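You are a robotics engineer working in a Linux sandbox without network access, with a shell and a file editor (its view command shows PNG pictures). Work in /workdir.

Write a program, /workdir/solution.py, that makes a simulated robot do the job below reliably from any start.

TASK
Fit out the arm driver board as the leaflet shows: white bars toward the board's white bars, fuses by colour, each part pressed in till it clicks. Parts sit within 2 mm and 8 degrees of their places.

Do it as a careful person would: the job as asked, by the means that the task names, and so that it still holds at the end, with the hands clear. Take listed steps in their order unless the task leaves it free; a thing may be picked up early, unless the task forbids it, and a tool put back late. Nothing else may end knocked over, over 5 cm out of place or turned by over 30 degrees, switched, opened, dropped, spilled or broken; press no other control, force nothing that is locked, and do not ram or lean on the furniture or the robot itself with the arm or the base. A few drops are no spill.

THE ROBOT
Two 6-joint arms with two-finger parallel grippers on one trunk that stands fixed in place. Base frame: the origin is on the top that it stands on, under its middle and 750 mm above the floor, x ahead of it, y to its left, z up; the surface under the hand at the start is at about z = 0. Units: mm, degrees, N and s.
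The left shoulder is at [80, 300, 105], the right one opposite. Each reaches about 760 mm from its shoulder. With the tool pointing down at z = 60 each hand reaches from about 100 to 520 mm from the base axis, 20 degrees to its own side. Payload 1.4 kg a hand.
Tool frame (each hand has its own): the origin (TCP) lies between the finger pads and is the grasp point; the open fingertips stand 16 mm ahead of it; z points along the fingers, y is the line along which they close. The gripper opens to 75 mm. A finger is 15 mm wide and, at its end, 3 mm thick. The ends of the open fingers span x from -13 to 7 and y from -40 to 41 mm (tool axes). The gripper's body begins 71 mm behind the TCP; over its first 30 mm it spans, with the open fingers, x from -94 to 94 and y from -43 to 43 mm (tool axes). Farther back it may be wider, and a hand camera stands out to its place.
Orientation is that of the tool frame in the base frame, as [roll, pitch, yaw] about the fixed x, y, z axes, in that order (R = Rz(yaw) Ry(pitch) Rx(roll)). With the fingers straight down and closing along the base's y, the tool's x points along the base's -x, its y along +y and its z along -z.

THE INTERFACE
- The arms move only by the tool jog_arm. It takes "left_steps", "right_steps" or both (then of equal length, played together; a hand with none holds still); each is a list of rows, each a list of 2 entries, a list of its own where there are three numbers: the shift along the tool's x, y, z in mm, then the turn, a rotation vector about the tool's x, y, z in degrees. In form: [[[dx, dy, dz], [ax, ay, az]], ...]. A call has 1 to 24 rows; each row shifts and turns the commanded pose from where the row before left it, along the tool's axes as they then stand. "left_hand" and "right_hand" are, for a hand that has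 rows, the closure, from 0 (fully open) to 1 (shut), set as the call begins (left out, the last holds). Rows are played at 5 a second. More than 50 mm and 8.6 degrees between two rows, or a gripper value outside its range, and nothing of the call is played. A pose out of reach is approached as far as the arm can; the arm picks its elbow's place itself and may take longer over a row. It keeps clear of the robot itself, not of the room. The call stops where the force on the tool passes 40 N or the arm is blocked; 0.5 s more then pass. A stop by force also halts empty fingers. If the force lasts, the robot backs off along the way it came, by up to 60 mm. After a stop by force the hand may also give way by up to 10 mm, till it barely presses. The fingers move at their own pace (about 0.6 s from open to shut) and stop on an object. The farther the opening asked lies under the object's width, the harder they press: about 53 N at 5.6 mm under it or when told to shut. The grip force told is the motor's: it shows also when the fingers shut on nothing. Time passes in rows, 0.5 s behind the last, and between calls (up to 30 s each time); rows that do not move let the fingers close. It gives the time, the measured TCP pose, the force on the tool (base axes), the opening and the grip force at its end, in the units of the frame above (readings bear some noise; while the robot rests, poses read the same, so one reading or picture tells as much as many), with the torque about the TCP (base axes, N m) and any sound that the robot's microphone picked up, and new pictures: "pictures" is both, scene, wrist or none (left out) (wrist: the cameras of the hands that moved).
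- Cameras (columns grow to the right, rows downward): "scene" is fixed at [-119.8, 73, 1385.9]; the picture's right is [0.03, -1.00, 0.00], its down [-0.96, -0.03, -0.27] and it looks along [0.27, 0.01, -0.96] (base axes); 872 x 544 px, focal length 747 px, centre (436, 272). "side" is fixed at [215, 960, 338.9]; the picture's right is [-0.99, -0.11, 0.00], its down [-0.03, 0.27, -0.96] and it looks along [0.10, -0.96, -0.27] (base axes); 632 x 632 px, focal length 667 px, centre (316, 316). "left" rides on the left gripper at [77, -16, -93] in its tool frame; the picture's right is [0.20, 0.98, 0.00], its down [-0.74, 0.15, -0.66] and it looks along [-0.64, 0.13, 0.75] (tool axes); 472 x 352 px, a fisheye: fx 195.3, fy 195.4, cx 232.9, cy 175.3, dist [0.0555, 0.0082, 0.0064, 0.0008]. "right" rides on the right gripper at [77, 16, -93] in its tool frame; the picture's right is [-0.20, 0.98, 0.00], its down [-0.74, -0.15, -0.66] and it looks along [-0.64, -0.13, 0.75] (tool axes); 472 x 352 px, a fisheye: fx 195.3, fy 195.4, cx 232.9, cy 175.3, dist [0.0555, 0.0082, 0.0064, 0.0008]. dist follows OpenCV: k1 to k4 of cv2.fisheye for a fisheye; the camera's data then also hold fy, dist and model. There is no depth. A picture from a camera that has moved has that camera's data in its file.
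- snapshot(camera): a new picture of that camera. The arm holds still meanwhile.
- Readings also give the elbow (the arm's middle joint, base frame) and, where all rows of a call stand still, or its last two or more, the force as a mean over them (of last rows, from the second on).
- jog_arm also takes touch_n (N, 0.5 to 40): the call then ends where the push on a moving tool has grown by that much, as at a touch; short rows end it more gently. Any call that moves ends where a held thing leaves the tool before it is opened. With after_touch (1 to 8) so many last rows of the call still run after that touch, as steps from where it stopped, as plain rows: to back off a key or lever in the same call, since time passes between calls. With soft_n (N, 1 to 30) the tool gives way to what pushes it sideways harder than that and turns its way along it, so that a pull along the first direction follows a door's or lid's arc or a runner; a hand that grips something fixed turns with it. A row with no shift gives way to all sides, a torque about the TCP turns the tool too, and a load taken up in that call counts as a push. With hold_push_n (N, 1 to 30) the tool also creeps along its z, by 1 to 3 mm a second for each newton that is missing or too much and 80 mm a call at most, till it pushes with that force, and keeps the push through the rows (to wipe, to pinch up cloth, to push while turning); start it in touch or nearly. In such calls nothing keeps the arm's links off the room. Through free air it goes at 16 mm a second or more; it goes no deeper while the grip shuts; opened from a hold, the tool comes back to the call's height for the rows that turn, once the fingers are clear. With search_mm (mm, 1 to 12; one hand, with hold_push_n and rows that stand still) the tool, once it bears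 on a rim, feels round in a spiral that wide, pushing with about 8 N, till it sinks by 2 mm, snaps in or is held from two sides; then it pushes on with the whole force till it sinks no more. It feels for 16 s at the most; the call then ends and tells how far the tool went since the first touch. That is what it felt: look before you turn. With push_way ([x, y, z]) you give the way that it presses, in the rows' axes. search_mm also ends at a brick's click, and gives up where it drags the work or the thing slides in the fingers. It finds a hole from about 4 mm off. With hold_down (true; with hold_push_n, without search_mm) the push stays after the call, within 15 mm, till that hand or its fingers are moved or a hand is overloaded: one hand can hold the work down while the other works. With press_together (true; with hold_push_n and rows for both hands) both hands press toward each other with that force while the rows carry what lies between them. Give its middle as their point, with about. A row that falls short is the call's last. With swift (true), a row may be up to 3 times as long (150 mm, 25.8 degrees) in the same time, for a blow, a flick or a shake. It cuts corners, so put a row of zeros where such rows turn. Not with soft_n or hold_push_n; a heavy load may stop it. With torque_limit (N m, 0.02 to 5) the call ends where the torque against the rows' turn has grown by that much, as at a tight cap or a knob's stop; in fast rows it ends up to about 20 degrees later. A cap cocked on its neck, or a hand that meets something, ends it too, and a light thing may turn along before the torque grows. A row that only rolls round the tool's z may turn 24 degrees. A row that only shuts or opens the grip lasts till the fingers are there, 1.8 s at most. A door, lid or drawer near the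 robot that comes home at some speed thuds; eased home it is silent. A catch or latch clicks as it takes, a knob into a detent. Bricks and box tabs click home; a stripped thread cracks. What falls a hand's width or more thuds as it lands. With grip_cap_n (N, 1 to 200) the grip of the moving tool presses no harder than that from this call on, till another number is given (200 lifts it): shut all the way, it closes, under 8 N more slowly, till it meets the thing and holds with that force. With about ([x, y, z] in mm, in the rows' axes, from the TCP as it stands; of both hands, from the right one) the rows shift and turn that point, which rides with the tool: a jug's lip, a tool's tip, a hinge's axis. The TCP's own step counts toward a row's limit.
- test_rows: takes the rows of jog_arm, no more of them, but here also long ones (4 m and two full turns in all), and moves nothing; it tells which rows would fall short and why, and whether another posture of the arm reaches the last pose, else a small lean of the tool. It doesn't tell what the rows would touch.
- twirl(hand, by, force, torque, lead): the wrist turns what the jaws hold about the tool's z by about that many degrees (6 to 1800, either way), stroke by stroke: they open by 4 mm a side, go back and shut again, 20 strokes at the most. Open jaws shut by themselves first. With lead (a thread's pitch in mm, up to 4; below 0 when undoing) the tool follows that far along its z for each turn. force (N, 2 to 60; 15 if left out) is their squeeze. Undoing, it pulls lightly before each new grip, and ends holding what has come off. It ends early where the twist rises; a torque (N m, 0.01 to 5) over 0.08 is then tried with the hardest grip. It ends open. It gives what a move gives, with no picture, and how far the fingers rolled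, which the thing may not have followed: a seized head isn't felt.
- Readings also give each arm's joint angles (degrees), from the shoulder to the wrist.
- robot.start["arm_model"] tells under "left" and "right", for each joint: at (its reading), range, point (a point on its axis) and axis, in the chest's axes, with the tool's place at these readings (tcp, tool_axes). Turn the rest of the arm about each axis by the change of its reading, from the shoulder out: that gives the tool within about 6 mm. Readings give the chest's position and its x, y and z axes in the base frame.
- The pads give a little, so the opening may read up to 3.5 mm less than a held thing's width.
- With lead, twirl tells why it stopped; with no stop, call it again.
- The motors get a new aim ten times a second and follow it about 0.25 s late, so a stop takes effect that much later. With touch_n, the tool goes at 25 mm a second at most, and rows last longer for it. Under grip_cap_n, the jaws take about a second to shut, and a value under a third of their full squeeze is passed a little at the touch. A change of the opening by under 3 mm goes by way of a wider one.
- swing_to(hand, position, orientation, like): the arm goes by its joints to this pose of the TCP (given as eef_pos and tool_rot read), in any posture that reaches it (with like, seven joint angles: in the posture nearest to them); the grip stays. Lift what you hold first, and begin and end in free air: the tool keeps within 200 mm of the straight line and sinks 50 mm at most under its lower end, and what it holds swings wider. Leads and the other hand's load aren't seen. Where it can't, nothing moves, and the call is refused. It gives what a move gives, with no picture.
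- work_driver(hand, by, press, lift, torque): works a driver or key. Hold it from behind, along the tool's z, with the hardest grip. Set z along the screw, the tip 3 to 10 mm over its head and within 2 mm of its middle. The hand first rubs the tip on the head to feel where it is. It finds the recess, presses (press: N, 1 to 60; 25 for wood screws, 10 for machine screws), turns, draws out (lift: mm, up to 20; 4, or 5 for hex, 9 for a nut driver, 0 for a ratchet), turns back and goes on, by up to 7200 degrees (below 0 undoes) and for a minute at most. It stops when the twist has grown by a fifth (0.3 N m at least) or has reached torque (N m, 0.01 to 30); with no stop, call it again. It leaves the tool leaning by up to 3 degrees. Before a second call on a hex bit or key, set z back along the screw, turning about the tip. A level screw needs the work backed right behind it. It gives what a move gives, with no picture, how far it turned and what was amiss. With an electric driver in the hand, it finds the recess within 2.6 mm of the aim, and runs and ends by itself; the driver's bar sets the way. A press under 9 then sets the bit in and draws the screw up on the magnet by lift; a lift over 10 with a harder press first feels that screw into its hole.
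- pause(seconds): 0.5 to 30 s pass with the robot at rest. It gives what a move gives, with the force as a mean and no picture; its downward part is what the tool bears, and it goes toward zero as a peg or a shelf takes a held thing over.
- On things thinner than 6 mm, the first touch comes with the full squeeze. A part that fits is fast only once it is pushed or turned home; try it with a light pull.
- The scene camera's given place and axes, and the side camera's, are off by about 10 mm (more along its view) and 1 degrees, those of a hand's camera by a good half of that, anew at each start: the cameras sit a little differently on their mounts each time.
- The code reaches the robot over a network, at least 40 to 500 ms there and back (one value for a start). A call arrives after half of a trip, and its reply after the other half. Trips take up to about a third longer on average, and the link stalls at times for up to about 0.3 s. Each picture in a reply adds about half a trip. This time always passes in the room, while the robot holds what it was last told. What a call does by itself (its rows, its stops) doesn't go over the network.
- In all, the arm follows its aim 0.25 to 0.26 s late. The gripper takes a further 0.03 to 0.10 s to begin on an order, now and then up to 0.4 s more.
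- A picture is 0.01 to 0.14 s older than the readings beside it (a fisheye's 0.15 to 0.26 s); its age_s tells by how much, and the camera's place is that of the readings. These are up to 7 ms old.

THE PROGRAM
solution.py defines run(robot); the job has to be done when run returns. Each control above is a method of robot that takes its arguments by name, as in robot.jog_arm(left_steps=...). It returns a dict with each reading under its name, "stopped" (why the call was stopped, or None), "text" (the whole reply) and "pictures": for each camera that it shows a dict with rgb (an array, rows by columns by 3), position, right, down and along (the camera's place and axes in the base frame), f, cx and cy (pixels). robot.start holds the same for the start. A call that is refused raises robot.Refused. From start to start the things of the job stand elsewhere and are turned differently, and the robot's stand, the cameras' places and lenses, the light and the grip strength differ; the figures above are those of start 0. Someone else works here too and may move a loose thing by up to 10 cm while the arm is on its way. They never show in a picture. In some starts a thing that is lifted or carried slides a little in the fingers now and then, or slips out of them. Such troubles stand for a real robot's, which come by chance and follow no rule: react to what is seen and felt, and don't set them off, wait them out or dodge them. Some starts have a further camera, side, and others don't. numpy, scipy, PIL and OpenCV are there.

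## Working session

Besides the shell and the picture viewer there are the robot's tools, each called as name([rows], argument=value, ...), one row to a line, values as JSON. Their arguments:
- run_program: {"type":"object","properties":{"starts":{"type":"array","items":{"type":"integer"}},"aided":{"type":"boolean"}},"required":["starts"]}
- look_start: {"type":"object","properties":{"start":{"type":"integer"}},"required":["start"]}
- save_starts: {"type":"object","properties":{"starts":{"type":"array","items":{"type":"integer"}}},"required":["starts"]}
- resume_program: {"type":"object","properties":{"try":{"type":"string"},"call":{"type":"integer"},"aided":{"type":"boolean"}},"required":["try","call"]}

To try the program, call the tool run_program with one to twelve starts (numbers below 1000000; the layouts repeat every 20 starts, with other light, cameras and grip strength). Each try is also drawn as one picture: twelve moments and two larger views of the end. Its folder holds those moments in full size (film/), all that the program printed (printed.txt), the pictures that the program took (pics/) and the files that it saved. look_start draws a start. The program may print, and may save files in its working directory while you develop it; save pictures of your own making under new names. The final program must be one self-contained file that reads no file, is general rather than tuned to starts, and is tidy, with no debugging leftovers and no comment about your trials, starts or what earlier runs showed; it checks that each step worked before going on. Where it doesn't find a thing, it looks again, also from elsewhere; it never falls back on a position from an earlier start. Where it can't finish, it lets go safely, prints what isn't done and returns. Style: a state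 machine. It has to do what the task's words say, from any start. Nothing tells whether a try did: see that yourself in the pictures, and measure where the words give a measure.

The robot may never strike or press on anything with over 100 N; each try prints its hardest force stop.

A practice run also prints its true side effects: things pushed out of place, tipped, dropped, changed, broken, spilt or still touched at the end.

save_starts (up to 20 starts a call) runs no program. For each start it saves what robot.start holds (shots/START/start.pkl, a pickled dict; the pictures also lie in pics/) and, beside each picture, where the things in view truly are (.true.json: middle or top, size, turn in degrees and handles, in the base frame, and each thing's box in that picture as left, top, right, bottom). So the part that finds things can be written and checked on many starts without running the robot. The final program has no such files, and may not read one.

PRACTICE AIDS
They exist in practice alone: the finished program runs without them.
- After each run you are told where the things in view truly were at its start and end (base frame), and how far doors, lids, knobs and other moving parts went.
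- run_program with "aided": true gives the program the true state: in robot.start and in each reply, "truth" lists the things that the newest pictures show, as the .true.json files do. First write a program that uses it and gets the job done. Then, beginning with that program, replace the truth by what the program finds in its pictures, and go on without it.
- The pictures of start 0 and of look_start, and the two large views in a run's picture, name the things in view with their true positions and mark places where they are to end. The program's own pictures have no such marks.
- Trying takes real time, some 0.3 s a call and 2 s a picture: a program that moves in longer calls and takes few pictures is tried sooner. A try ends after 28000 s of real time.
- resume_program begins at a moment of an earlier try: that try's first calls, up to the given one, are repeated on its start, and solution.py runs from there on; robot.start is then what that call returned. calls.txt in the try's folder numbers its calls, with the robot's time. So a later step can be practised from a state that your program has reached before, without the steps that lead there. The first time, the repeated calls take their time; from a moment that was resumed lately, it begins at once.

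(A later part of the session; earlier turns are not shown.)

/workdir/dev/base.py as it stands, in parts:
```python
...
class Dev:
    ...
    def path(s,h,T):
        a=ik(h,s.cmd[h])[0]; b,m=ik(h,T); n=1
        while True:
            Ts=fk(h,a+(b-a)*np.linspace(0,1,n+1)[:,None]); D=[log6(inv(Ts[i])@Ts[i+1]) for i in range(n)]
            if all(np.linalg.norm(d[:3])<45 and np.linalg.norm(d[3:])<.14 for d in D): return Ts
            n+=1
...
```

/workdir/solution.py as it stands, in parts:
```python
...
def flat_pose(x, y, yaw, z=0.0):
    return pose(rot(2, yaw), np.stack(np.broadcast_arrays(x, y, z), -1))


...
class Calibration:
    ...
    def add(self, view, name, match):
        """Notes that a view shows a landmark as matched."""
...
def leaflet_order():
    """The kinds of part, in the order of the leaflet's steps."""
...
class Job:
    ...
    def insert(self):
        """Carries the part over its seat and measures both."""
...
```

```bash
cd /workdir; python3 fin.py w; cp solution.py dev/final_041.py; rm -rf dev/src_041; cp -r src dev/src_041; grep -c "dprint\|#DEV\|open(" solution.py
```

```text
undefined set()
unused {'__init__', '_'}
no such attribute set()
2888 lines; long []
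0
```

run_program(starts=[100,101,102,103,104,105,106,107,108,109])

```text
start 100: the program ran to its end; ended at 1744 s after 569 calls; force stops 0; side effects: none; picture: runs/041_start100/film.png
truly, at the start (base frame, mm): arm driver board middle [333.0, 114.0, 13.0], turned 14.0 degrees; purple driver module middle [167.0, 403.0, 14.0], turned 77.0 degrees; purple driver module middle [536.0, 371.0, 14.0], turned 12.0 degrees; purple driver module middle [389.0, 256.0, 19.0], turned -28.0 degrees; purple driver module middle [329.0, 274.0, 18.0], turned -4.0 degrees; black processor module middle [486.0, 98.0, 8.0], turned -82.0 degrees; blue display module middle [480.0, 425.0, 12.0], turned -136.0 degrees; orange relay middle [464.0, -214.0, 21.0], turned 90.0 degrees; green terminal plug middle [379.0, -69.0, 16.0], turned -9.0 degrees; orange relay middle [167.0, -188.0, 17.0], turned 105.0 degrees; green terminal plug middle [242.0, -157.0, 16.0], turned -126.0 degrees; red fuse middle [232.0, -121.0, 6.0], turned -131.0 degrees; blue fuse middle [235.0, -298.0, 6.0], turned -1.0 degrees; yellow fuse middle [314.0, -67.0, 6.0], turned 132.0 degrees; modules tray middle [360.0, 375.0, 21.0], turned -90.0 degrees; fuses and relays tray middle [360.0, -175.0, 21.0], turned -90.0 degrees
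truly, at the end (base frame, mm): arm driver board middle [333.0, 114.0, 13.0], turned 14.0 degrees; purple driver module middle [388.0, 170.0, 31.0], turned 14.0 degrees; purple driver module middle [259.0, 138.0, 31.0], turned 15.0 degrees; purple driver module middle [345.0, 159.0, 32.0], turned 13.0 degrees; purple driver module middle [302.0, 149.0, 31.0], turned 13.0 degrees; black processor module middle [280.0, 95.0, 25.0], turned 13.0 degrees; blue display module middle [337.0, 109.0, 25.0], turned 14.0 degrees; orange relay middle [410.0, 126.0, 34.0], turned 13.0 degrees; green terminal plug middle [409.0, 83.0, 28.0], turned 16.0 degrees; orange relay middle [376.0, 118.0, 34.0], turned 14.0 degrees; green terminal plug middle [370.0, 73.0, 28.0], turned 15.0 degrees; red fuse middle [274.0, 50.0, 28.0], turned -166.0 degrees; blue fuse middle [304.0, 57.0, 28.0], turned -166.0 degrees; yellow fuse middle [333.0, 64.0, 28.0], turned -166.0 degrees; red plug middle [250.0, -448.0, 10.0], turned -180.0 degrees; blue plug middle [212.0, -449.0, 9.0], turned -180.0 degrees
yellow fuse: it seems to have moved
yellow fuse: the fingers stopped at 0.0 mm, not at 18.4 mm
yellow fuse: the fingers stopped at 0.0 mm, not at 18.4 mm
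yellow fuse: the fingers stopped at 0.0 mm, not at 18.4 mm
yellow fuse: it cannot be taken where it lies
yellow fuse: drag: no way to get at it
yellow fuse: the fingers stopped at 0.0 mm, not at 18.4 mm
yellow fuse: the fingers stopped at 0.0 mm, not at 18.4 mm
yellow fuse: it is not where it was
yellow fuse: the fingers did not get to their place
relay: it did not click
relay: it did not click
relay: it did not click
relay: it did not click
All parts are fitted.

start 101: the program ran to its end; ended at 1628 s after 512 calls; force stops 0; side effects: none; picture: runs/041_start101/film.png
truly, at the start (base frame, mm): arm driver board middle [308.0, 91.0, 13.0], turned -90.0 degrees; purple driver module middle [129.0, 189.0, 14.0], turned -67.0 degrees; purple driver module middle [386.0, 259.0, 16.0], turned 107.0 degrees; purple driver module middle [474.0, 160.0, 14.0], turned -93.0 degrees; purple driver module middle [194.0, 191.0, 14.0], turned -97.0 degrees; black processor module middle [372.0, 510.0, 13.0], turned -116.0 degrees; blue display module middle [219.0, 436.0, 12.0], turned -21.0 degrees; orange relay middle [487.0, -129.0, 21.0], turned -5.0 degrees; green terminal plug middle [423.0, 96.0, 12.0], turned -137.0 degrees; orange relay middle [406.0, -68.0, 21.0], turned -11.0 degrees; green terminal plug middle [561.0, -216.0, 12.0], turned 91.0 degrees; red fuse middle [229.0, -186.0, 6.0], turned -43.0 degrees; blue fuse middle [229.0, -276.0, 6.0], turned -76.0 degrees; yellow fuse middle [181.0, -150.0, 2.0], turned -128.0 degrees; modules tray middle [333.0, 399.0, 21.0], turned -90.0 degrees; fuses and relays tray middle [360.0, -175.0, 21.0], turned -90.0 degrees
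truly, at the end (base frame, mm): arm driver board middle [308.0, 91.0, 13.0], turned -90.0 degrees; purple driver module middle [350.0, 69.0, 32.0], turned -90.0 degrees; purple driver module middle [349.0, 25.0, 32.0], turned -91.0 degrees; purple driver module middle [350.0, 113.0, 32.0], turned -90.0 degrees; purple driver module middle [350.0, 157.0, 32.0], turned -90.0 degrees; black processor module middle [302.0, 147.0, 25.0], turned -90.0 degrees; blue display module middle [302.0, 88.0, 25.0], turned -90.0 degrees; orange relay middle [302.0, 48.0, 34.0], turned -89.0 degrees; green terminal plug middle [260.0, 65.0, 28.0], turned -88.0 degrees; orange relay middle [302.0, 13.0, 34.0], turned -90.0 degrees; green terminal plug middle [260.0, 25.0, 28.0], turned -89.0 degrees; red fuse middle [260.0, 164.0, 28.0], turned -90.0 degrees; blue fuse middle [260.0, 133.0, 28.0], turned 90.0 degrees; yellow fuse middle [260.0, 104.0, 28.0], turned 90.0 degrees; red plug middle [250.0, -448.0, 10.0], turned -180.0 degrees; red plug middle [294.0, -448.0, 10.0], turned 180.0 degrees
red fuse: it is not where it was
red fuse: the fingers did not get to their place
plug: the fingers did not get to their place
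All parts are fitted.

start 102: the program ran to its end; ended at 1803 s after 593 calls; force stops 0; side effects: none; picture: runs/041_start102/film.png
truly, at the start (base frame, mm): arm driver board middle [313.0, -55.0, 13.0], turned -100.0 degrees; purple driver module middle [337.0, 58.0, 12.0], turned -91.0 degrees; purple driver module middle [180.0, -68.0, 14.0], turned -137.0 degrees; purple driver module middle [311.0, 299.0, 18.0], turned -180.0 degrees; purple driver module middle [260.0, 193.0, 19.0], turned 169.0 degrees; black processor module middle [476.0, 144.0, 12.0], turned -119.0 degrees; blue display module middle [422.0, 348.0, 13.0], turned -17.0 degrees; orange relay middle [480.0, -14.0, 17.0], turned 120.0 degrees; green terminal plug middle [444.0, -206.0, 16.0], turned -13.0 degrees; orange relay middle [191.0, -355.0, 17.0], turned 115.0 degrees; green terminal plug middle [326.0, -397.0, 16.0], turned -90.0 degrees; red fuse middle [235.0, -342.0, 6.0], turned 83.0 degrees; blue fuse middle [217.0, -427.0, 11.0], turned 90.0 degrees; yellow fuse middle [185.0, -250.0, 2.0], turned 38.0 degrees; fuses and relays tray middle [360.0, -325.0, 21.0], turned -90.0 degrees; modules tray middle [360.0, 225.0, 21.0], turned -90.0 degrees
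truly, at the end (base frame, mm): arm driver board middle [313.0, -56.0, 13.0], turned -100.0 degrees; purple driver module middle [357.0, -40.0, 31.0], turned -100.0 degrees; purple driver module middle [343.0, -127.0, 32.0], turned -99.0 degrees; purple driver module middle [350.0, -84.0, 32.0], turned -99.0 degrees; purple driver module middle [365.0, 3.0, 32.0], turned -99.0 degrees; black processor module middle [316.0, 1.0, 25.0], turned -99.0 degrees; blue display module middle [306.0, -57.0, 25.0], turned -100.0 degrees; orange relay middle [294.0, -132.0, 34.0], turned -100.0 degrees; green terminal plug middle [254.0, -113.0, 28.0], turned -99.0 degrees; orange relay middle [300.0, -97.0, 34.0], turned -99.0 degrees; green terminal plug middle [261.0, -73.0, 28.0], turned -99.0 degrees; red fuse middle [278.0, 24.0, 28.0], turned -100.0 degrees; blue fuse middle [273.0, -6.0, 28.0], turned -100.0 degrees; yellow fuse middle [268.0, -35.0, 28.0], turned -100.0 degrees; blue t-shirt middle [311.0, 522.0, 28.0], its own corners (two of the hem, then the upper outer ends) [[252.0, 470.0, 2.0], [290.0, 558.0, 1.0], [369.0, 458.0, 1.0], [327.0, 475.0, 37.0]], the middle of its top edge [335.0, 485.0, 29.0], 22% lying open; red plug middle [250.0, -598.0, 10.0], turned -180.0 degrees
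display: it is not where it was
display: none is in sight
processor: it did not click
processor: it has to be held otherwise
processor: it did not click
processor: it did not click
driver: it did not click
red fuse: the fingers did not get to their place
blue fuse: the fingers stopped at 0.0 mm, not at 18.4 mm
blue fuse: it is not where it was
relay: it did not click
relay: review: no free way
All parts are fitted.

start 103: the program ran to its end; ended at 2045 s after 677 calls; force stops 0; side effects: none; picture: runs/041_start103/film.png
truly, at the start (base frame, mm): arm driver board middle [366.0, -63.0, 13.0], turned -19.0 degrees; purple driver module middle [228.0, 151.0, 18.0], turned 48.0 degrees; purple driver module middle [106.0, -58.0, 14.0], turned 18.0 degrees; purple driver module middle [568.0, 214.0, 14.0], turned 55.0 degrees; purple driver module middle [383.0, 353.0, 18.0], turned -127.0 degrees; black processor module middle [332.0, 112.0, 11.0], turned -5.0 degrees; blue display module middle [197.0, 68.0, 8.0], turned 173.0 degrees; orange relay middle [343.0, -355.0, 21.0], turned 2.0 degrees; green terminal plug middle [181.0, -255.0, 12.0], turned 28.0 degrees; orange relay middle [325.0, -468.0, 21.0], turned -163.0 degrees; green terminal plug middle [285.0, -195.0, 16.0], turned -64.0 degrees; red fuse middle [347.0, -460.0, 6.0], turned -59.0 degrees; blue fuse middle [173.0, -369.0, 2.0], turned 43.0 degrees; yellow fuse middle [239.0, -458.0, 6.0], turned 118.0 degrees; modules tray middle [338.0, 253.0, 21.0], turned -85.0 degrees; blue plug middle [212.0, -599.0, 9.0], turned -180.0 degrees
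truly, at the end (base frame, mm): arm driver board middle [366.0, -63.0, 13.0], turned -19.0 degrees; purple driver module middle [442.0, -45.0, 32.0], turned -19.0 degrees; purple driver module middle [317.0, -2.0, 32.0], turned -20.0 degrees; purple driver module middle [359.0, -16.0, 31.0], turned -19.0 degrees; purple driver module middle [400.0, -31.0, 31.0], turned -18.0 degrees; black processor module middle [311.0, -50.0, 25.0], turned -19.0 degrees; blue display module middle [367.0, -69.0, 25.0], turned -19.0 degrees; orange relay middle [405.0, -82.0, 34.0], turned -20.0 degrees; green terminal plug middle [412.0, -130.0, 28.0], turned -20.0 degrees; orange relay middle [438.0, -94.0, 34.0], turned -20.0 degrees; green terminal plug middle [375.0, -116.0, 28.0], turned -19.0 degrees; red fuse middle [282.0, -84.0, 28.0], turned -19.0 degrees; blue fuse middle [310.0, -94.0, 28.0], turned -19.0 degrees; yellow fuse middle [339.0, -104.0, 28.0], turned 161.0 degrees; blue t-shirt middle [311.0, 522.0, 28.0], its own corners (two of the hem, then the upper outer ends) [[252.0, 470.0, 2.0], [290.0, 558.0, 1.0], [369.0, 458.0, 1.0], [327.0, 475.0, 37.0]], the middle of its top edge [335.0, 485.0, 29.0], 22% lying open; red plug middle [250.0, -598.0, 10.0], turned -180.0 degrees
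display: it seems to have moved
driver: it did not click
driver: it did not click
driver: it is jammed in its socket
red fuse: it lies another way round
red fuse: it cannot be taken where it lies
red fuse: it seems to have moved
red fuse: the fingers stopped at 0.0 mm, not at 18.4 mm
red fuse: it is not where it was
red fuse: it is not where it was
red fuse: it seems to have moved
yellow fuse: it did not click
plug: it has to be held otherwise
relay: it did not click
relay: it did not click
relay: it did not click
All parts are fitted.

start 104: the program ran to its end; ended at 1760 s after 553 calls; force stops 0; side effects: none; picture: runs/041_start104/film.png
truly, at the start (base frame, mm): arm driver board middle [320.0, -200.0, 13.0], turned -90.0 degrees; purple driver module middle [351.0, 53.0, 18.0], turned 28.0 degrees; purple driver module middle [291.0, 50.0, 18.0], turned 106.0 degrees; purple driver module middle [325.0, 144.0, 18.0], turned -168.0 degrees; purple driver module middle [236.0, -44.0, 19.0], turned 148.0 degrees; black processor module middle [165.0, 57.0, 8.0], turned -29.0 degrees; blue display module middle [470.0, 178.0, 12.0], turned 17.0 degrees; orange relay middle [431.0, -591.0, 21.0], turned -127.0 degrees; green terminal plug middle [285.0, -566.0, 16.0], turned -98.0 degrees; orange relay middle [429.0, -132.0, 17.0], turned 80.0 degrees; green terminal plug middle [470.0, -391.0, 16.0], turned -135.0 degrees; red fuse middle [229.0, -427.0, 6.0], turned 147.0 degrees; blue fuse middle [159.0, -479.0, 2.0], turned -66.0 degrees; yellow fuse middle [180.0, -315.0, 2.0], turned 82.0 degrees; blue t-shirt middle [311.0, 372.0, 28.0], its own corners (two of the hem, then the upper outer ends) [[252.0, 320.0, 2.0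], [290.0, 408.0, 1.0], [369.0, 308.0, 1.0], [327.0, 325.0, 37.0]], the middle of its top edge [335.0, 335.0, 29.0], 22% lying open; fuses and relays tray middle [360.0, -475.0, 21.0], turned -90.0 degrees
truly, at the end (base frame, mm): arm driver board middle [320.0, -200.0, 13.0], turned -90.0 degrees; purple driver module middle [362.0, -222.0, 32.0], turned -89.0 degrees; purple driver module middle [361.0, -267.0, 32.0], turned -89.0 degrees; purple driver module middle [361.0, -134.0, 32.0], turned -90.0 degrees; purple driver module middle [361.0, -178.0, 32.0], turned -90.0 degrees; black processor module middle [314.0, -144.0, 25.0], turned -90.0 degrees; blue display module middle [314.0, -203.0, 25.0], turned -90.0 degrees; orange relay middle [314.0, -243.0, 34.0], turned -89.0 degrees; green terminal plug middle [272.0, -226.0, 28.0], turned -88.0 degrees; orange relay middle [314.0, -278.0, 34.0], turned -90.0 degrees; green terminal plug middle [272.0, -266.0, 28.0], turned -91.0 degrees; red fuse middle [272.0, -128.0, 28.0], turned -90.0 degrees; blue fuse middle [272.0, -158.0, 28.0], turned -90.0 degrees; yellow fuse middle [272.0, -188.0, 28.0], turned 90.0 degrees; blue t-shirt middle [311.0, 372.0, 28.0], its own corners (two of the hem, then the upper outer ends) [[252.0, 320.0, 2.0], [290.0, 408.0, 1.0], [369.0, 308.0, 1.0], [327.0, 325.0, 37.0]], the middle of its top edge [335.0, 335.0, 29.0], 22% lying open; fuses and relays tray middle [360.0, -475.0, 21.0], turned -90.0 degrees
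processor: it is not where it was
driver: it did not click
red fuse: the fingers did not get to their place
red fuse: the fingers did not get to their place
yellow fuse: it seems to have moved
yellow fuse: the fingers stopped at 11.5 mm, not at 18.8 mm
yellow fuse: pick: stopped in row 4 (right hand): the held thing left the tool; the commanded pose is now the measured one
yellow fuse: it slipped out of the fingers
All parts are fitted.

start 105: the program ran to its end; ended at 1730 s after 619 calls; force stops 0; side effects: none; picture: runs/041_start105/film.png
truly, at the start (base frame, mm): arm driver board middle [254.0, 49.0, 13.0], turned -10.0 degrees; purple driver module middle [434.0, 216.0, 18.0], turned -46.0 degrees; purple driver module middle [231.0, 295.0, 18.0], turned -16.0 degrees; purple driver module middle [287.0, 304.0, 18.0], turned 90.0 degrees; purple driver module middle [379.0, 420.0, 18.0], turned 10.0 degrees; black processor module middle [269.0, 401.0, 12.0], turned -104.0 degrees; blue display module middle [493.0, 309.0, 8.0], turned 24.0 degrees; orange relay middle [122.0, -165.0, 17.0], turned -124.0 degrees; green terminal plug middle [102.0, -39.0, 12.0], turned -138.0 degrees; orange relay middle [394.0, -117.0, 21.0], turned 163.0 degrees; green terminal plug middle [424.0, -272.0, 16.0], turned -8.0 degrees; red fuse middle [206.0, -288.0, 6.0], turned 91.0 degrees; blue fuse middle [208.0, -352.0, 6.0], turned -180.0 degrees; yellow fuse middle [241.0, -170.0, 6.0], turned -55.0 degrees; modules tray middle [310.0, 325.0, 21.0], turned -90.0 degrees; fuses and relays tray middle [310.0, -225.0, 21.0], turned -90.0 degrees
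truly, at the end (base frame, mm): arm driver board middle [253.0, 49.0, 13.0], turned -10.0 degrees; purple driver module middle [282.0, 86.0, 31.0], turned -10.0 degrees; purple driver module middle [326.0, 78.0, 31.0], turned -11.0 degrees; purple driver module middle [239.0, 93.0, 31.0], turned -10.0 degrees; purple driver module middle [196.0, 100.0, 32.0], turned -10.0 degrees; black processor module middle [197.0, 52.0, 26.0], turned -10.0 degrees; blue display module middle [255.0, 42.0, 25.0], turned -10.0 degrees; orange relay middle [330.0, 30.0, 34.0], turned -10.0 degrees; green terminal plug middle [271.0, -3.0, 28.0], turned -12.0 degrees; orange relay middle [295.0, 36.0, 34.0], turned -11.0 degrees; green terminal plug middle [311.0, -9.0, 28.0], turned -8.0 degrees; red fuse middle [175.0, 13.0, 28.0], turned 170.0 degrees; blue fuse middle [204.0, 8.0, 28.0], turned 170.0 degrees; yellow fuse middle [234.0, 3.0, 28.0], turned -10.0 degrees; red plug middle [244.0, -498.0, 10.0], turned 180.0 degrees; green plug middle [282.0, -497.0, 11.0], turned 180.0 degrees
display: it cannot be taken where it lies
driver: no way to its seat as it is held
driver: it did not click
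red fuse: the fingers did not get to their place
red fuse: it is not where it was
red fuse: the fingers did not get to their place
blue fuse: the fingers stopped at 0.0 mm, not at 4.5 mm
blue fuse: the fingers did not get to their place
relay: the fingers did not get to their place
relay: it did not click
All parts are fitted.

start 106: the program ran to its end; ended at 4987 s after 1367 calls; force stops 0; side effects: none; picture: runs/041_start106/film.png
truly, at the start (base frame, mm): arm driver board middle [320.0, -50.0, 13.0], turned -90.0 degrees; purple driver module middle [187.0, 256.0, 14.0], turned -156.0 degrees; purple driver module middle [468.0, 14.0, 14.0], turned -63.0 degrees; purple driver module middle [152.0, -80.0, 14.0], turned 76.0 degrees; purple driver module middle [412.0, 305.0, 18.0], turned 74.0 degrees; black processor module middle [171.0, 182.0, 8.0], turned 39.0 degrees; blue display module middle [301.0, 152.0, 13.0], turned -138.0 degrees; orange relay middle [487.0, -41.0, 17.0], turned -75.0 degrees; green terminal plug middle [410.0, -268.0, 17.0], turned 6.0 degrees; orange relay middle [365.0, -432.0, 21.0], turned -136.0 degrees; green terminal plug middle [306.0, -388.0, 16.0], turned 67.0 degrees; red fuse middle [177.0, -291.0, 2.0], turned -81.0 degrees; blue fuse middle [255.0, -346.0, 6.0], turned 61.0 degrees; yellow fuse middle [184.0, -154.0, 2.0], turned 45.0 degrees; fuses and relays tray middle [360.0, -325.0, 21.0], turned -90.0 degrees; modules tray middle [360.0, 225.0, 21.0], turned -90.0 degrees
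truly, at the end (base frame, mm): arm driver board middle [320.0, -50.0, 13.0], turned -90.0 degrees; purple driver module middle [362.0, -72.0, 32.0], turned -90.0 degrees; purple driver module middle [361.0, 16.0, 31.0], turned -90.0 degrees; purple driver module middle [362.0, -116.0, 32.0], turned -90.0 degrees; purple driver module middle [361.0, -28.0, 31.0], turned -89.0 degrees; black processor module middle [101.0, 222.0, 8.0], turned 17.0 degrees; blue display module middle [314.0, -53.0, 25.0], turned -91.0 degrees; orange relay middle [314.0, -128.0, 34.0], turned -91.0 degrees; green terminal plug middle [272.0, -116.0, 28.0], turned -89.0 degrees; orange relay middle [314.0, -93.0, 34.0], turned -90.0 degrees; green terminal plug middle [272.0, -76.0, 28.0], turned -92.0 degrees; red fuse middle [272.0, 22.0, 28.0], turned -90.0 degrees; blue fuse middle [272.0, -6.0, 30.0], turned 90.0 degrees; yellow fuse middle [272.0, -38.0, 28.0], turned 90.0 degrees; blue t-shirt middle [311.0, 522.0, 28.0], its own corners (two of the hem, then the upper outer ends) [[252.0, 470.0, 2.0], [290.0, 558.0, 1.0], [369.0, 458.0, 1.0], [327.0, 475.0, 37.0]], the middle of its top edge [335.0, 485.0, 29.0], 22% lying open; red plug middle [250.0, -598.0, 10.0], turned -180.0 degrees
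display: it did not click
display: it did not click
processor: locate: out of reach
processor: it seems to have moved
processor: it is not where it was
processor: hover: out of reach
processor: hover: out of reach
processor: locate: out of reach
processor: locate: out of reach
processor: hover: out of reach
processor: hover: out of reach
processor: locate: out of reach
processor: locate: out of reach
processor: hover: out of reach
processor: hover: out of reach
processor: hover: out of reach
processor: locate: out of reach
processor: hover: out of reach
processor: hover: out of reach
processor: hover: out of reach
processor: hover: out of reach
processor: hover: out of reach
processor: hover: out of reach
processor: locate: out of reach
processor: hover: out of reach
processor: locate: out of reach
processor: hover: out of reach
processor: hover: out of reach
processor: hover: out of reach
processor: hover: out of reach
processor: hover: out of reach
processor: locate: out of reach
processor: none is in sight
processor: hover: out of reach
processor: hover: out of reach
processor: hover: out of reach
processor: hover: out of reach
processor: hover: out of reach
processor: hover: out of reach
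driver: it did not click
driver: it did not click
driver: it is jammed in its socket
driver: it did not click
driver: it did not click
blue fuse: the fingers did not get to their place
blue fuse: press: stopped in row 11 (left hand): the held thing left the tool; the commanded pose is now the measured one
blue fuse: it slipped out of the fingers
blue fuse: it is not where it was
blue fuse: it is not where it was
blue fuse: it is not where it was
blue fuse: it is not where it was
blue fuse: none is in sight
yellow fuse: it has to be held otherwise
blue fuse: none is in sight
blue fuse: it is not where it was
blue fuse: it is not where it was
blue fuse: it is not where it was
blue fuse: none is in sight
blue fuse: it is not where it was
blue fuse: it is not where it was
blue fuse: it is not where it was
blue fuse: none is in sight
blue fuse: it is not where it was
blue fuse: it is not where it was
blue fuse: none is in sight
blue fuse: none is in sight
relay: it seems to have moved
relay: the board or the part has shifted
relay: it did not click
relay: it did not click
Not fitted: processor, blue fuse

start 107: the program ran to its end; ended at 2182 s after 744 calls; force stops 0; side effects: none; picture: runs/041_start107/film.png
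truly, at the start (base frame, mm): arm driver board middle [328.0, -250.0, 13.0], turned -77.0 degrees; purple driver module middle [287.0, -84.0, 19.0], turned 15.0 degrees; purple driver module middle [427.0, 7.0, 18.0], turned -2.0 degrees; purple driver module middle [372.0, 97.0, 18.0], turned -153.0 degrees; purple driver module middle [164.0, -253.0, 14.0], turned -171.0 degrees; black processor module middle [125.0, -169.0, 8.0], turned 131.0 degrees; blue display module middle [291.0, 136.0, 12.0], turned -32.0 degrees; orange relay middle [345.0, -530.0, 21.0], turned -74.0 degrees; green terminal plug middle [277.0, -413.0, 16.0], turned -46.0 degrees; orange relay middle [125.0, -570.0, 17.0], turned 104.0 degrees; green terminal plug middle [261.0, -544.0, 16.0], turned -36.0 degrees; red fuse middle [200.0, -483.0, 6.0], turned 10.0 degrees; blue fuse middle [277.0, -583.0, 6.0], turned -132.0 degrees; yellow fuse middle [199.0, -411.0, 6.0], turned 167.0 degrees; blue t-shirt middle [261.0, 322.0, 28.0], its own corners (two of the hem, then the upper outer ends) [[202.0, 270.0, 2.0], [240.0, 358.0, 1.0], [319.0, 258.0, 1.0], [277.0, 275.0, 37.0]], the middle of its top edge [285.0, 285.0, 29.0], 22% lying open; driver board leaflet middle [567.0, -236.0, 133.0], turned -90.0 degrees
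truly, at the end (base frame, mm): arm driver board middle [328.0, -251.0, 13.0], turned -77.0 degrees; purple driver module middle [353.0, -177.0, 32.0], turned -78.0 degrees; purple driver module middle [382.0, -306.0, 31.0], turned -78.0 degrees; purple driver module middle [372.0, -263.0, 32.0], turned -77.0 degrees; purple driver module middle [363.0, -220.0, 31.0], turned -77.0 degrees; black processor module middle [309.0, -198.0, 25.0], turned -77.0 degrees; blue display module middle [322.0, -255.0, 25.0], turned -76.0 degrees; orange relay middle [331.0, -294.0, 34.0], turned -78.0 degrees; green terminal plug middle [287.0, -287.0, 28.0], turned -77.0 degrees; orange relay middle [339.0, -328.0, 34.0], turned -76.0 degrees; green terminal plug middle [295.0, -326.0, 28.0], turned -76.0 degrees; red fuse middle [265.0, -191.0, 28.0], turned -77.0 degrees; blue fuse middle [271.0, -221.0, 28.0], turned 103.0 degrees; yellow fuse middle [278.0, -249.0, 28.0], turned 103.0 degrees; fuses and relays tray middle [313.0, -524.0, 21.0], turned -90.0 degrees; blue t-shirt middle [261.0, 322.0, 28.0], its own corners (two of the hem, then the upper outer ends) [[202.0, 270.0, 2.0], [240.0, 358.0, 1.0], [319.0, 258.0, 1.0], [277.0, 275.0, 37.0]], the middle of its top edge [285.0, 285.0, 29.0], 22% lying open
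processor: it is not where it was
driver: the fingers did not get to their place
driver: it did not click
driver: it did not click
driver: it is jammed in its socket
red fuse: it is not where it was
red fuse: the fingers did not get to their place
red fuse: the fingers did not get to their place
red fuse: it did not click
red fuse: it did not click
red fuse: it did not click
red fuse: it did not click
red fuse: it has to be held otherwise
red fuse: it did not click
red fuse: it did not click
blue fuse: it did not click
yellow fuse: no way to its seat as it is held
plug: it did not click
relay: it has to be held otherwise
relay: the board or the part has shifted
relay: the board or the part has shifted
relay: the board or the part has shifted
relay: the board or the part has shifted
relay: the board or the part has shifted
relay: the board or the part has shifted
relay: the board or the part has shifted
relay: the board or the part has shifted
relay: the board or the part has shifted
relay: the board or the part has shifted
relay: the board or the part has shifted
relay: the board or the part has shifted
relay: the board or the part has shifted
relay: it did not click
relay: it has to be held otherwise
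relay: the board or the part has shifted
relay: the board or the part has shifted
relay: the board or the part has shifted
relay: the board or the part has shifted
relay: the board or the part has shifted
relay: the board or the part has shifted
relay: the board or the part has shifted
relay: the board or the part has shifted
relay: the board or the part has shifted
relay: it has to be held otherwise
relay: the board or the part has shifted
relay: the board or the part has shifted
relay: it has to be held otherwise
relay: the board or the part has shifted
relay: the board or the part has shifted
relay: the board or the part has shifted
relay: the board or the part has shifted
relay: the board or the part has shifted
relay: the board or the part has shifted
relay: the board or the part has shifted
relay: the board or the part has shifted
relay: the board or the part has shifted
relay: the board or the part has shifted
relay: the board or the part has shifted
relay: the board or the part has shifted
relay: the board or the part has shifted
relay: it has to be held otherwise
relay: it cannot go on as it is held
relay: it did not click
All parts are fitted.

start 108: the program ran to its end; ended at 1698 s after 592 calls; force stops 0; side effects: none; picture: runs/041_start108/film.png
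truly, at the start (base frame, mm): arm driver board middle [320.0, -98.0, 13.0], turned -90.0 degrees; purple driver module middle [395.0, 85.0, 18.0], turned 94.0 degrees; purple driver module middle [175.0, 99.0, 14.0], turned 87.0 degrees; purple driver module middle [407.0, 149.0, 18.0], turned -129.0 degrees; purple driver module middle [162.0, 14.0, 14.0], turned -155.0 degrees; black processor module middle [304.0, 276.0, 12.0], turned -144.0 degrees; blue display module middle [451.0, -104.0, 8.0], turned 14.0 degrees; orange relay middle [419.0, -347.0, 21.0], turned 19.0 degrees; green terminal plug middle [181.0, -158.0, 12.0], turned -5.0 degrees; orange relay middle [315.0, -254.0, 21.0], turned 149.0 degrees; green terminal plug middle [490.0, -444.0, 16.0], turned -1.0 degrees; red fuse middle [304.0, -393.0, 6.0], turned 6.0 degrees; blue fuse middle [153.0, -449.0, 2.0], turned 139.0 degrees; yellow fuse middle [229.0, -364.0, 6.0], turned 81.0 degrees; fuses and relays tray middle [360.0, -375.0, 21.0], turned -90.0 degrees; modules tray middle [360.0, 175.0, 21.0], turned -90.0 degrees
truly, at the end (base frame, mm): arm driver board middle [320.0, -98.0, 13.0], turned -90.0 degrees; purple driver module middle [362.0, -120.0, 32.0], turned -89.0 degrees; purple driver module middle [362.0, -164.0, 32.0], turned -89.0 degrees; purple driver module middle [361.0, -76.0, 32.0], turned -91.0 degrees; purple driver module middle [362.0, -32.0, 32.0], turned -90.0 degrees; black processor module middle [314.0, -43.0, 26.0], turned -90.0 degrees; blue display module middle [314.0, -102.0, 25.0], turned -90.0 degrees; orange relay middle [314.0, -176.0, 34.0], turned -89.0 degrees; green terminal plug middle [272.0, -125.0, 28.0], turned -92.0 degrees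; orange relay middle [314.0, -141.0, 34.0], turned -90.0 degrees; green terminal plug middle [272.0, -165.0, 28.0], turned -90.0 degrees; red fuse middle [272.0, -26.0, 28.0], turned -90.0 degrees; blue fuse middle [272.0, -57.0, 28.0], turned -90.0 degrees; yellow fuse middle [272.0, -87.0, 28.0], turned -90.0 degrees; blue t-shirt middle [311.0, 472.0, 28.0], its own corners (two of the hem, then the upper outer ends) [[252.0, 420.0, 2.0], [290.0, 508.0, 1.0], [369.0, 408.0, 1.0], [327.0, 425.0, 37.0]], the middle of its top edge [335.0, 435.0, 29.0], 22% lying open; fuses and relays tray middle [359.0, -374.0, 21.0], turned -90.0 degrees
display: it is not where it was
processor: it has to be held otherwise
processor: it cannot go on as it is held
driver: it did not click
blue fuse: the fingers did not get to their place
blue fuse: the fingers did not get to their place
blue fuse: the fingers did not get to their place
relay: it did not click
relay: it did not click
All parts are fitted.

start 109: the program ran to its end; ended at 1790 s after 544 calls; force stops 0; side effects: none; picture: runs/041_start109/film.png
truly, at the start (base frame, mm): arm driver board middle [318.0, 4.0, 13.0], turned -96.0 degrees; purple driver module middle [315.0, 420.0, 18.0], turned 79.0 degrees; purple driver module middle [549.0, 245.0, 14.0], turned 71.0 degrees; purple driver module middle [472.0, 371.0, 18.0], turned 97.0 degrees; purple driver module middle [459.0, -61.0, 14.0], turned 134.0 degrees; black processor module middle [474.0, 7.0, 8.0], turned 125.0 degrees; blue display module middle [397.0, 180.0, 12.0], turned 74.0 degrees; orange relay middle [258.0, -425.0, 17.0], turned -6.0 degrees; green terminal plug middle [388.0, -388.0, 16.0], turned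 -122.0 degrees; orange relay middle [474.0, -256.0, 21.0], turned 164.0 degrees; green terminal plug middle [576.0, -285.0, 12.0], turned -48.0 degrees; red fuse middle [252.0, -339.0, 6.0], turned -17.0 degrees; blue fuse middle [184.0, -367.0, 2.0], turned -7.0 degrees; yellow fuse middle [223.0, -188.0, 6.0], turned -178.0 degrees; fuses and relays tray middle [360.0, -275.0, 21.0], turned -90.0 degrees; modules tray middle [345.0, 300.0, 21.0], turned -92.0 degrees
truly, at the end (base frame, mm): arm driver board middle [318.0, 5.0, 13.0], turned -96.0 degrees; purple driver module middle [366.0, 66.0, 32.0], turned -97.0 degrees; purple driver module middle [352.0, -65.0, 32.0], turned -96.0 degrees; purple driver module middle [357.0, -22.0, 31.0], turned -96.0 degrees; purple driver module middle [361.0, 22.0, 32.0], turned -96.0 degrees; black processor module middle [318.0, 61.0, 25.0], turned -96.0 degrees; blue display module middle [312.0, 2.0, 25.0], turned -96.0 degrees; orange relay middle [304.0, -72.0, 34.0], turned -96.0 degrees; green terminal plug middle [267.0, -16.0, 28.0], turned -96.0 degrees; orange relay middle [307.0, -37.0, 34.0], turned -96.0 degrees; green terminal plug middle [263.0, -56.0, 28.0], turned -98.0 degrees; red fuse middle [278.0, 81.0, 28.0], turned -96.0 degrees; blue fuse middle [275.0, 52.0, 28.0], turned -96.0 degrees; yellow fuse middle [272.0, 22.0, 28.0], turned -96.0 degrees; red plug middle [250.0, -548.0, 10.0], turned -180.0 degrees; blue t-shirt middle [311.0, 572.0, 28.0], its own corners (two of the hem, then the upper outer ends) [[252.0, 520.0, 2.0], [290.0, 608.0, 1.0], [369.0, 508.0, 1.0], [327.0, 525.0, 37.0]], the middle of its top edge [335.0, 535.0, 29.0], 22% lying open
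driver: it did not click
driver: it is jammed in its socket
driver: it did not click
driver: it is jammed in its socket
red fuse: the fingers did not get to their place
yellow fuse: it is not where it was
relay: it did not click
All parts are fitted.
```

```bash
cd /workdir; export OMP_NUM_THREADS=1 OPENBLAS_NUM_THREADS=1; cat > tmp/meas41.py <<'E'
import sys; sys.path.insert(0,'/workdir/tmp')
from seatfit import S,np
# board; drivers x4; processor; display; relay, plug, relay, plug; red, blue, yellow  (x,y,z,yaw as told after the run)
R={100:"333 114 13 14;388 170 31 14;259 138 31 15;345 159 32 13;302 149 31 13;280 95 25 13;337 109 25 14;410 126 34 13;409 83 28 16;376 118 34 14;370 73 28 15;274 50 28 -166;304 57 28 -166;333 64 28 -166",
101:"308 91 13 -90;350 69 32 -90;349 25 32 -91;350 113 32 -90;350 157 32 -90;302 147 25 -90;302 88 25 -90;302 48 34 -89;260 65 28 -88;302 13 34 -90;260 25 28 -89;260 164 28 -90;260 133 28 90;260 104 28 90",
102:"313 -56 13 -100;357 -40 31 -100;343 -127 32 -99;350 -84 32 -99;365 3 32 -99;316 1 25 -99;306 -57 25 -100;294 -132 34 -100;254 -113 28 -99;300 -97 34 -99;261 -73 28 -99;278 24 28 -100;273 -6 28 -100;268 -35 28 -100",
103:"366 -63 13 -19;442 -45 32 -19;317 -2 32 -20;359 -16 31 -19;400 -31 31 -18;311 -50 25 -19;367 -69 25 -19;405 -82 34 -20;412 -130 28 -20;438 -94 34 -20;375 -116 28 -19;282 -84 28 -19;310 -94 28 -19;339 -104 28 161",
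104:"320 -200 13 -90;362 -222 32 -89;361 -267 32 -89;361 -134 32 -90;361 -178 32 -90;314 -144 25 -90;314 -203 25 -90;314 -243 34 -89;272 -226 28 -88;314 -278 34 -90;272 -266 28 -91;272 -128 28 -90;272 -158 28 -90;272 -188 28 90",
105:"253 49 13 -10;282 86 31 -10;326 78 31 -11;239 93 31 -10;196 100 32 -10;197 52 26 -10;255 42 25 -10;330 30 34 -10;271 -3 28 -12;295 36 34 -11;311 -9 28 -8;175 13 28 170;204 8 28 170;234 3 28 -10",
106:"320 -50 13 -90;362 -72 32 -90;361 16 31 -90;362 -116 32 -90;361 -28 31 -89;101 222 8 17;314 -53 25 -91;314 -128 34 -91;272 -116 28 -89;314 -93 34 -90;272 -76 28 -92;272 22 28 -90;272 -6 30 90;272 -38 28 90",
107:"328 -251 13 -77;353 -177 32 -78;382 -306 31 -78;372 -263 32 -77;363 -220 31 -77;309 -198 25 -77;322 -255 25 -76;331 -294 34 -78;287 -287 28 -77;339 -328 34 -76;295 -326 28 -76;265 -191 28 -77;271 -221 28 103;278 -249 28 103",
108:"320 -98 13 -90;362 -120 32 -89;362 -164 32 -89;361 -76 32 -91;362 -32 32 -90;314 -43 26 -90;314 -102 25 -90;314 -176 34 -89;272 -125 28 -92;314 -141 34 -90;272 -165 28 -90;272 -26 28 -90;272 -57 28 -90;272 -87 28 -90",
109:"318 5 13 -96;366 66 32 -97;352 -65 32 -96;357 -22 31 -96;361 22 32 -96;318 61 25 -96;312 2 25 -96;304 -72 34 -96;267 -16 28 -96;307 -37 34 -96;263 -56 28 -98;278 81 28 -96;275 52 28 -96;272 22 28 -96"}
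K={k.name:k for k in S.leaflet_order()}; Z={'driver':31.5,'processor':25.3,'display':25.2,'relay':34,'plug':28}
names=['driver']*4+['processor','display','relay','plug','relay','plug','red fuse','blue fuse','yellow fuse']
for s,t in R.items():
    a=np.array([[float(x) for x in p.split()] for p in t.split(';')]); B=S.flat_pose(a[0,0],a[0,1],a[0,3]*S.DEG); out=[]; used=set()
    for n,p in zip(names,a[1:]):
        d=[np.linalg.norm(np.r_[p[:2]-(B@T)[:2,3],p[2]-Z.get(n,28)]) for T in K[n].seats]; used.add((n,int(np.argmin(d))))
        per=360 if K[n].keyed else 180
        out.append((min(d),abs((p[3]-a[0,3]+per/2)%per-per/2),n))
    print(s,'seats',len(used),'worst %.1f mm (%s), %.0f deg'%(max(out)[0],max(out)[2],max(o[1] for o in out)),[ (n,round(d,1)) for d,_,n in out if d>1.6])
E
python3 tmp/meas41.py; cmp solution.py dev/final_041.py && cmp solution.py runs/041_start100/solution.py && echo same
python3 - <<'E'
import cv2,numpy as np
ims=[]
for s in range(100,110):
    im=cv2.imread('/workdir/runs/041_start%d/film.png'%s)[600:1000,0:640].copy(); im=cv2.resize(im,(512,320),interpolation=cv2.INTER_AREA); cv2.putText(im,str(s),(5,22),0,.8,(0,255,255),2); ims.append(im)
ims+= [0*ims[0]]*2
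cv2.imwrite('/workdir/tmp/s.png',np.vstack([np.hstack(ims[i:i+3]) for i in range(0,12,3)]))
E
```

```text
100 seats 13 worst 1.4 mm (relay), 2 deg []
101 seats 13 worst 1.1 mm (yellow fuse), 2 deg []
102 seats 13 worst 1.6 mm (driver), 1 deg [('driver', np.float64(1.6))]
103 seats 13 worst 1.1 mm (plug), 1 deg []
104 seats 13 worst 1.1 mm (driver), 2 deg []
105 seats 13 worst 2.0 mm (red fuse), 2 deg [('red fuse', np.float64(2.0)), ('yellow fuse', np.float64(1.6))]
106 seats 13 worst 304.1 mm (processor), 107 deg [('processor', np.float64(304.1)), ('blue fuse', np.float64(2.9))]
107 seats 13 worst 1.5 mm (plug), 1 deg []
108 seats 13 worst 1.3 mm (processor), 2 deg []
109 seats 13 worst 1.0 mm (driver), 2 deg []
same
```

View /workdir/tmp/s.png

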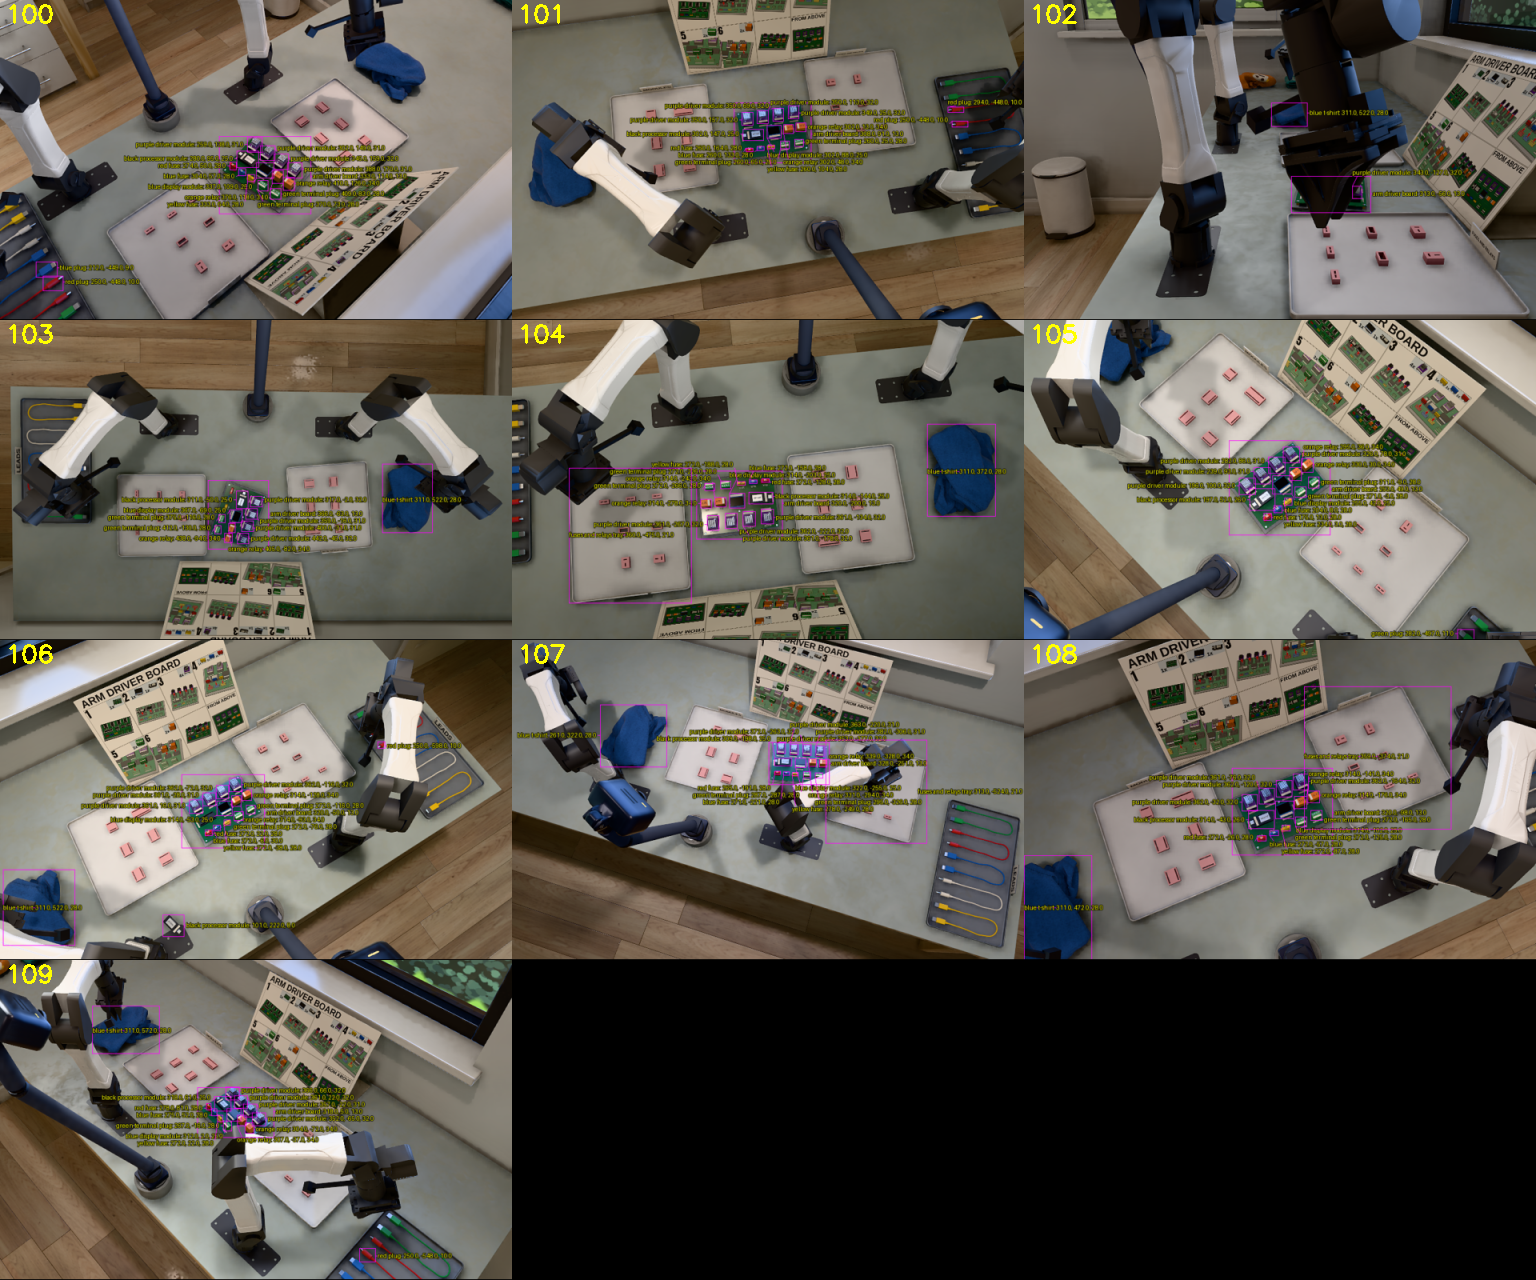

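View /workdir/runs/041_start106/film.png

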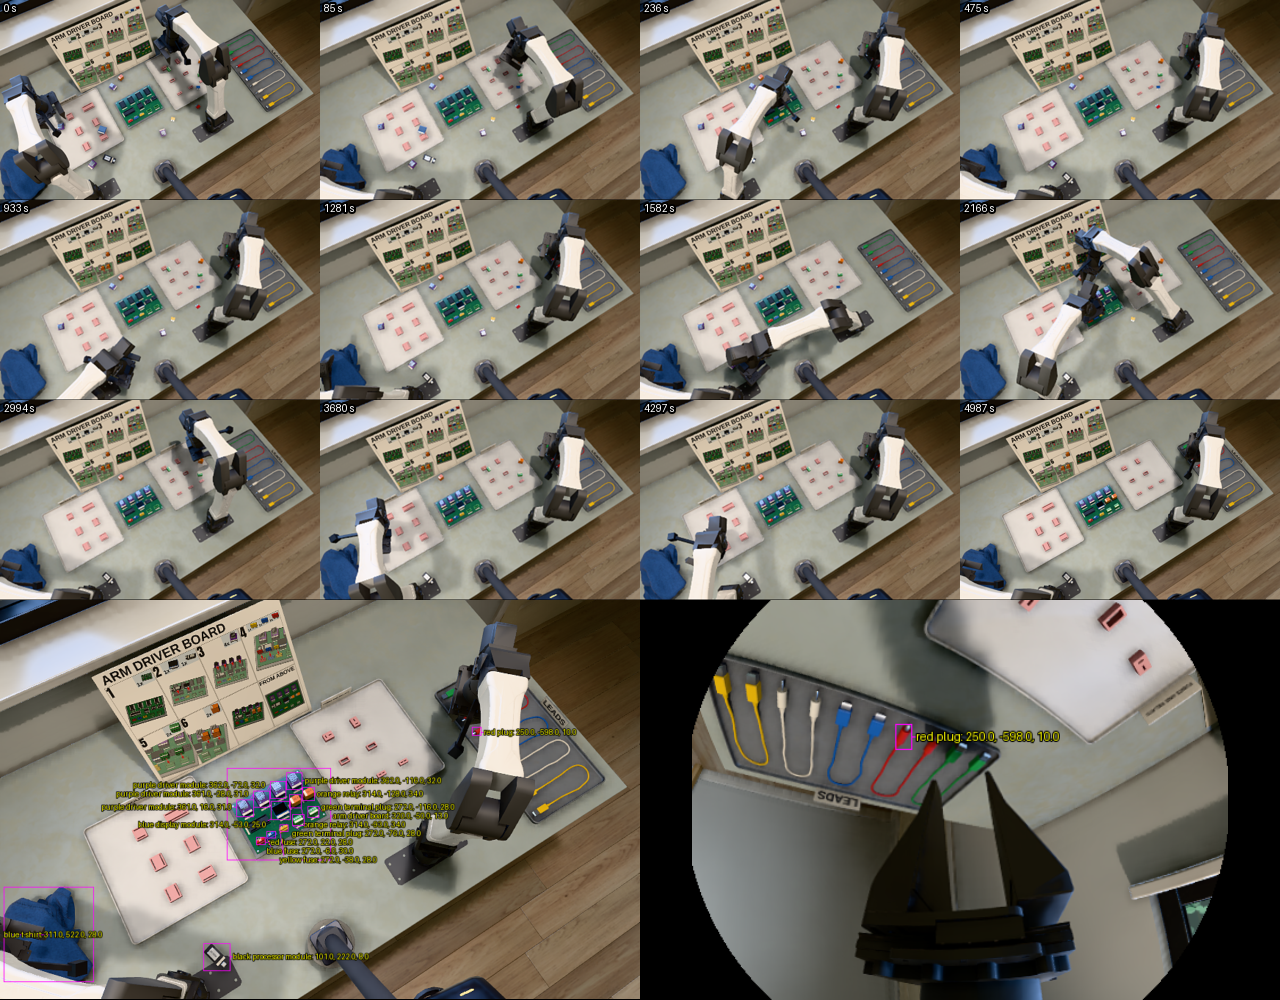

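```bash
cd /workdir; export OMP_NUM_THREADS=1 OPENBLAS_NUM_THREADS=1; cat >> tmp/meas41.py <<'E'
from scipy.optimize import least_squares
print('board pose refined within its rounding (+-0.5 mm, +-0.5 deg) by all 13 parts:')
for s,t in R.items():
    if s==106: continue
    a=np.array([[float(x) for x in p.split()] for p in t.split(';')]); x0=a[0,[0,1,3]]
    def res(x):
        B=S.flat_pose(x[0],x[1],x[2]*S.DEG)
        return np.array([min((np.r_[p[:2]-(B@T)[:2,3],p[2]-Z.get(n,28)] for T in K[n].seats),key=np.linalg.norm) for n,p in zip(names,a[1:])])
    x=least_squares(lambda x:res(x).ravel(),x0,bounds=(x0-.5,x0+.5)).x; d=np.linalg.norm(res(x),axis=1)
    print(s,'worst %.1f mm (%s); red fuse %.1f'%(d.max(),names[d.argmax()],d[10]))
E
python3 tmp/meas41.py | tail -10; echo; grep -n "^import\|^from" solution.py | tr '\n' ';'; echo; grep -n -i "open(\|pickle\|truth\|trial\|debug\|start [0-9]\|earlier run\|todo" solution.py; grep -n "print(" solution.py; python3 -c "import ast;ast.parse(open('solution.py').read());print('parses')"; cmp solution.py runs/041_start109/solution.py && echo "identical to the tested file"
```

```text
board pose refined within its rounding (+-0.5 mm, +-0.5 deg) by all 13 parts:
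100 worst 1.1 mm (driver); red fuse 0.5
101 worst 1.1 mm (driver); red fuse 0.9
102 worst 1.0 mm (driver); red fuse 0.6
103 worst 0.8 mm (driver); red fuse 0.2
104 worst 1.2 mm (driver); red fuse 0.2
105 worst 0.9 mm (driver); red fuse 0.6
107 worst 1.0 mm (blue fuse); red fuse 0.2
108 worst 1.2 mm (driver); red fuse 0.6
109 worst 0.9 mm (driver); red fuse 0.5

6:import contextlib;7:import copy;8:import itertools;9:from collections import Counter;10:from dataclasses import dataclass, replace;11:from functools import cached_property;13:import cv2;14:import numpy as np;15:from scipy.spatial import ConvexHull;16:from scipy.spatial.transform import Rotation;
2234:        print("Not fitted: " + ", ".join(missing) if missing else "All parts are fitted.")
2246:        print(f"{self.kind.name if self.kind else 'table'}: {reason}")
parses
identical to the tested file
```

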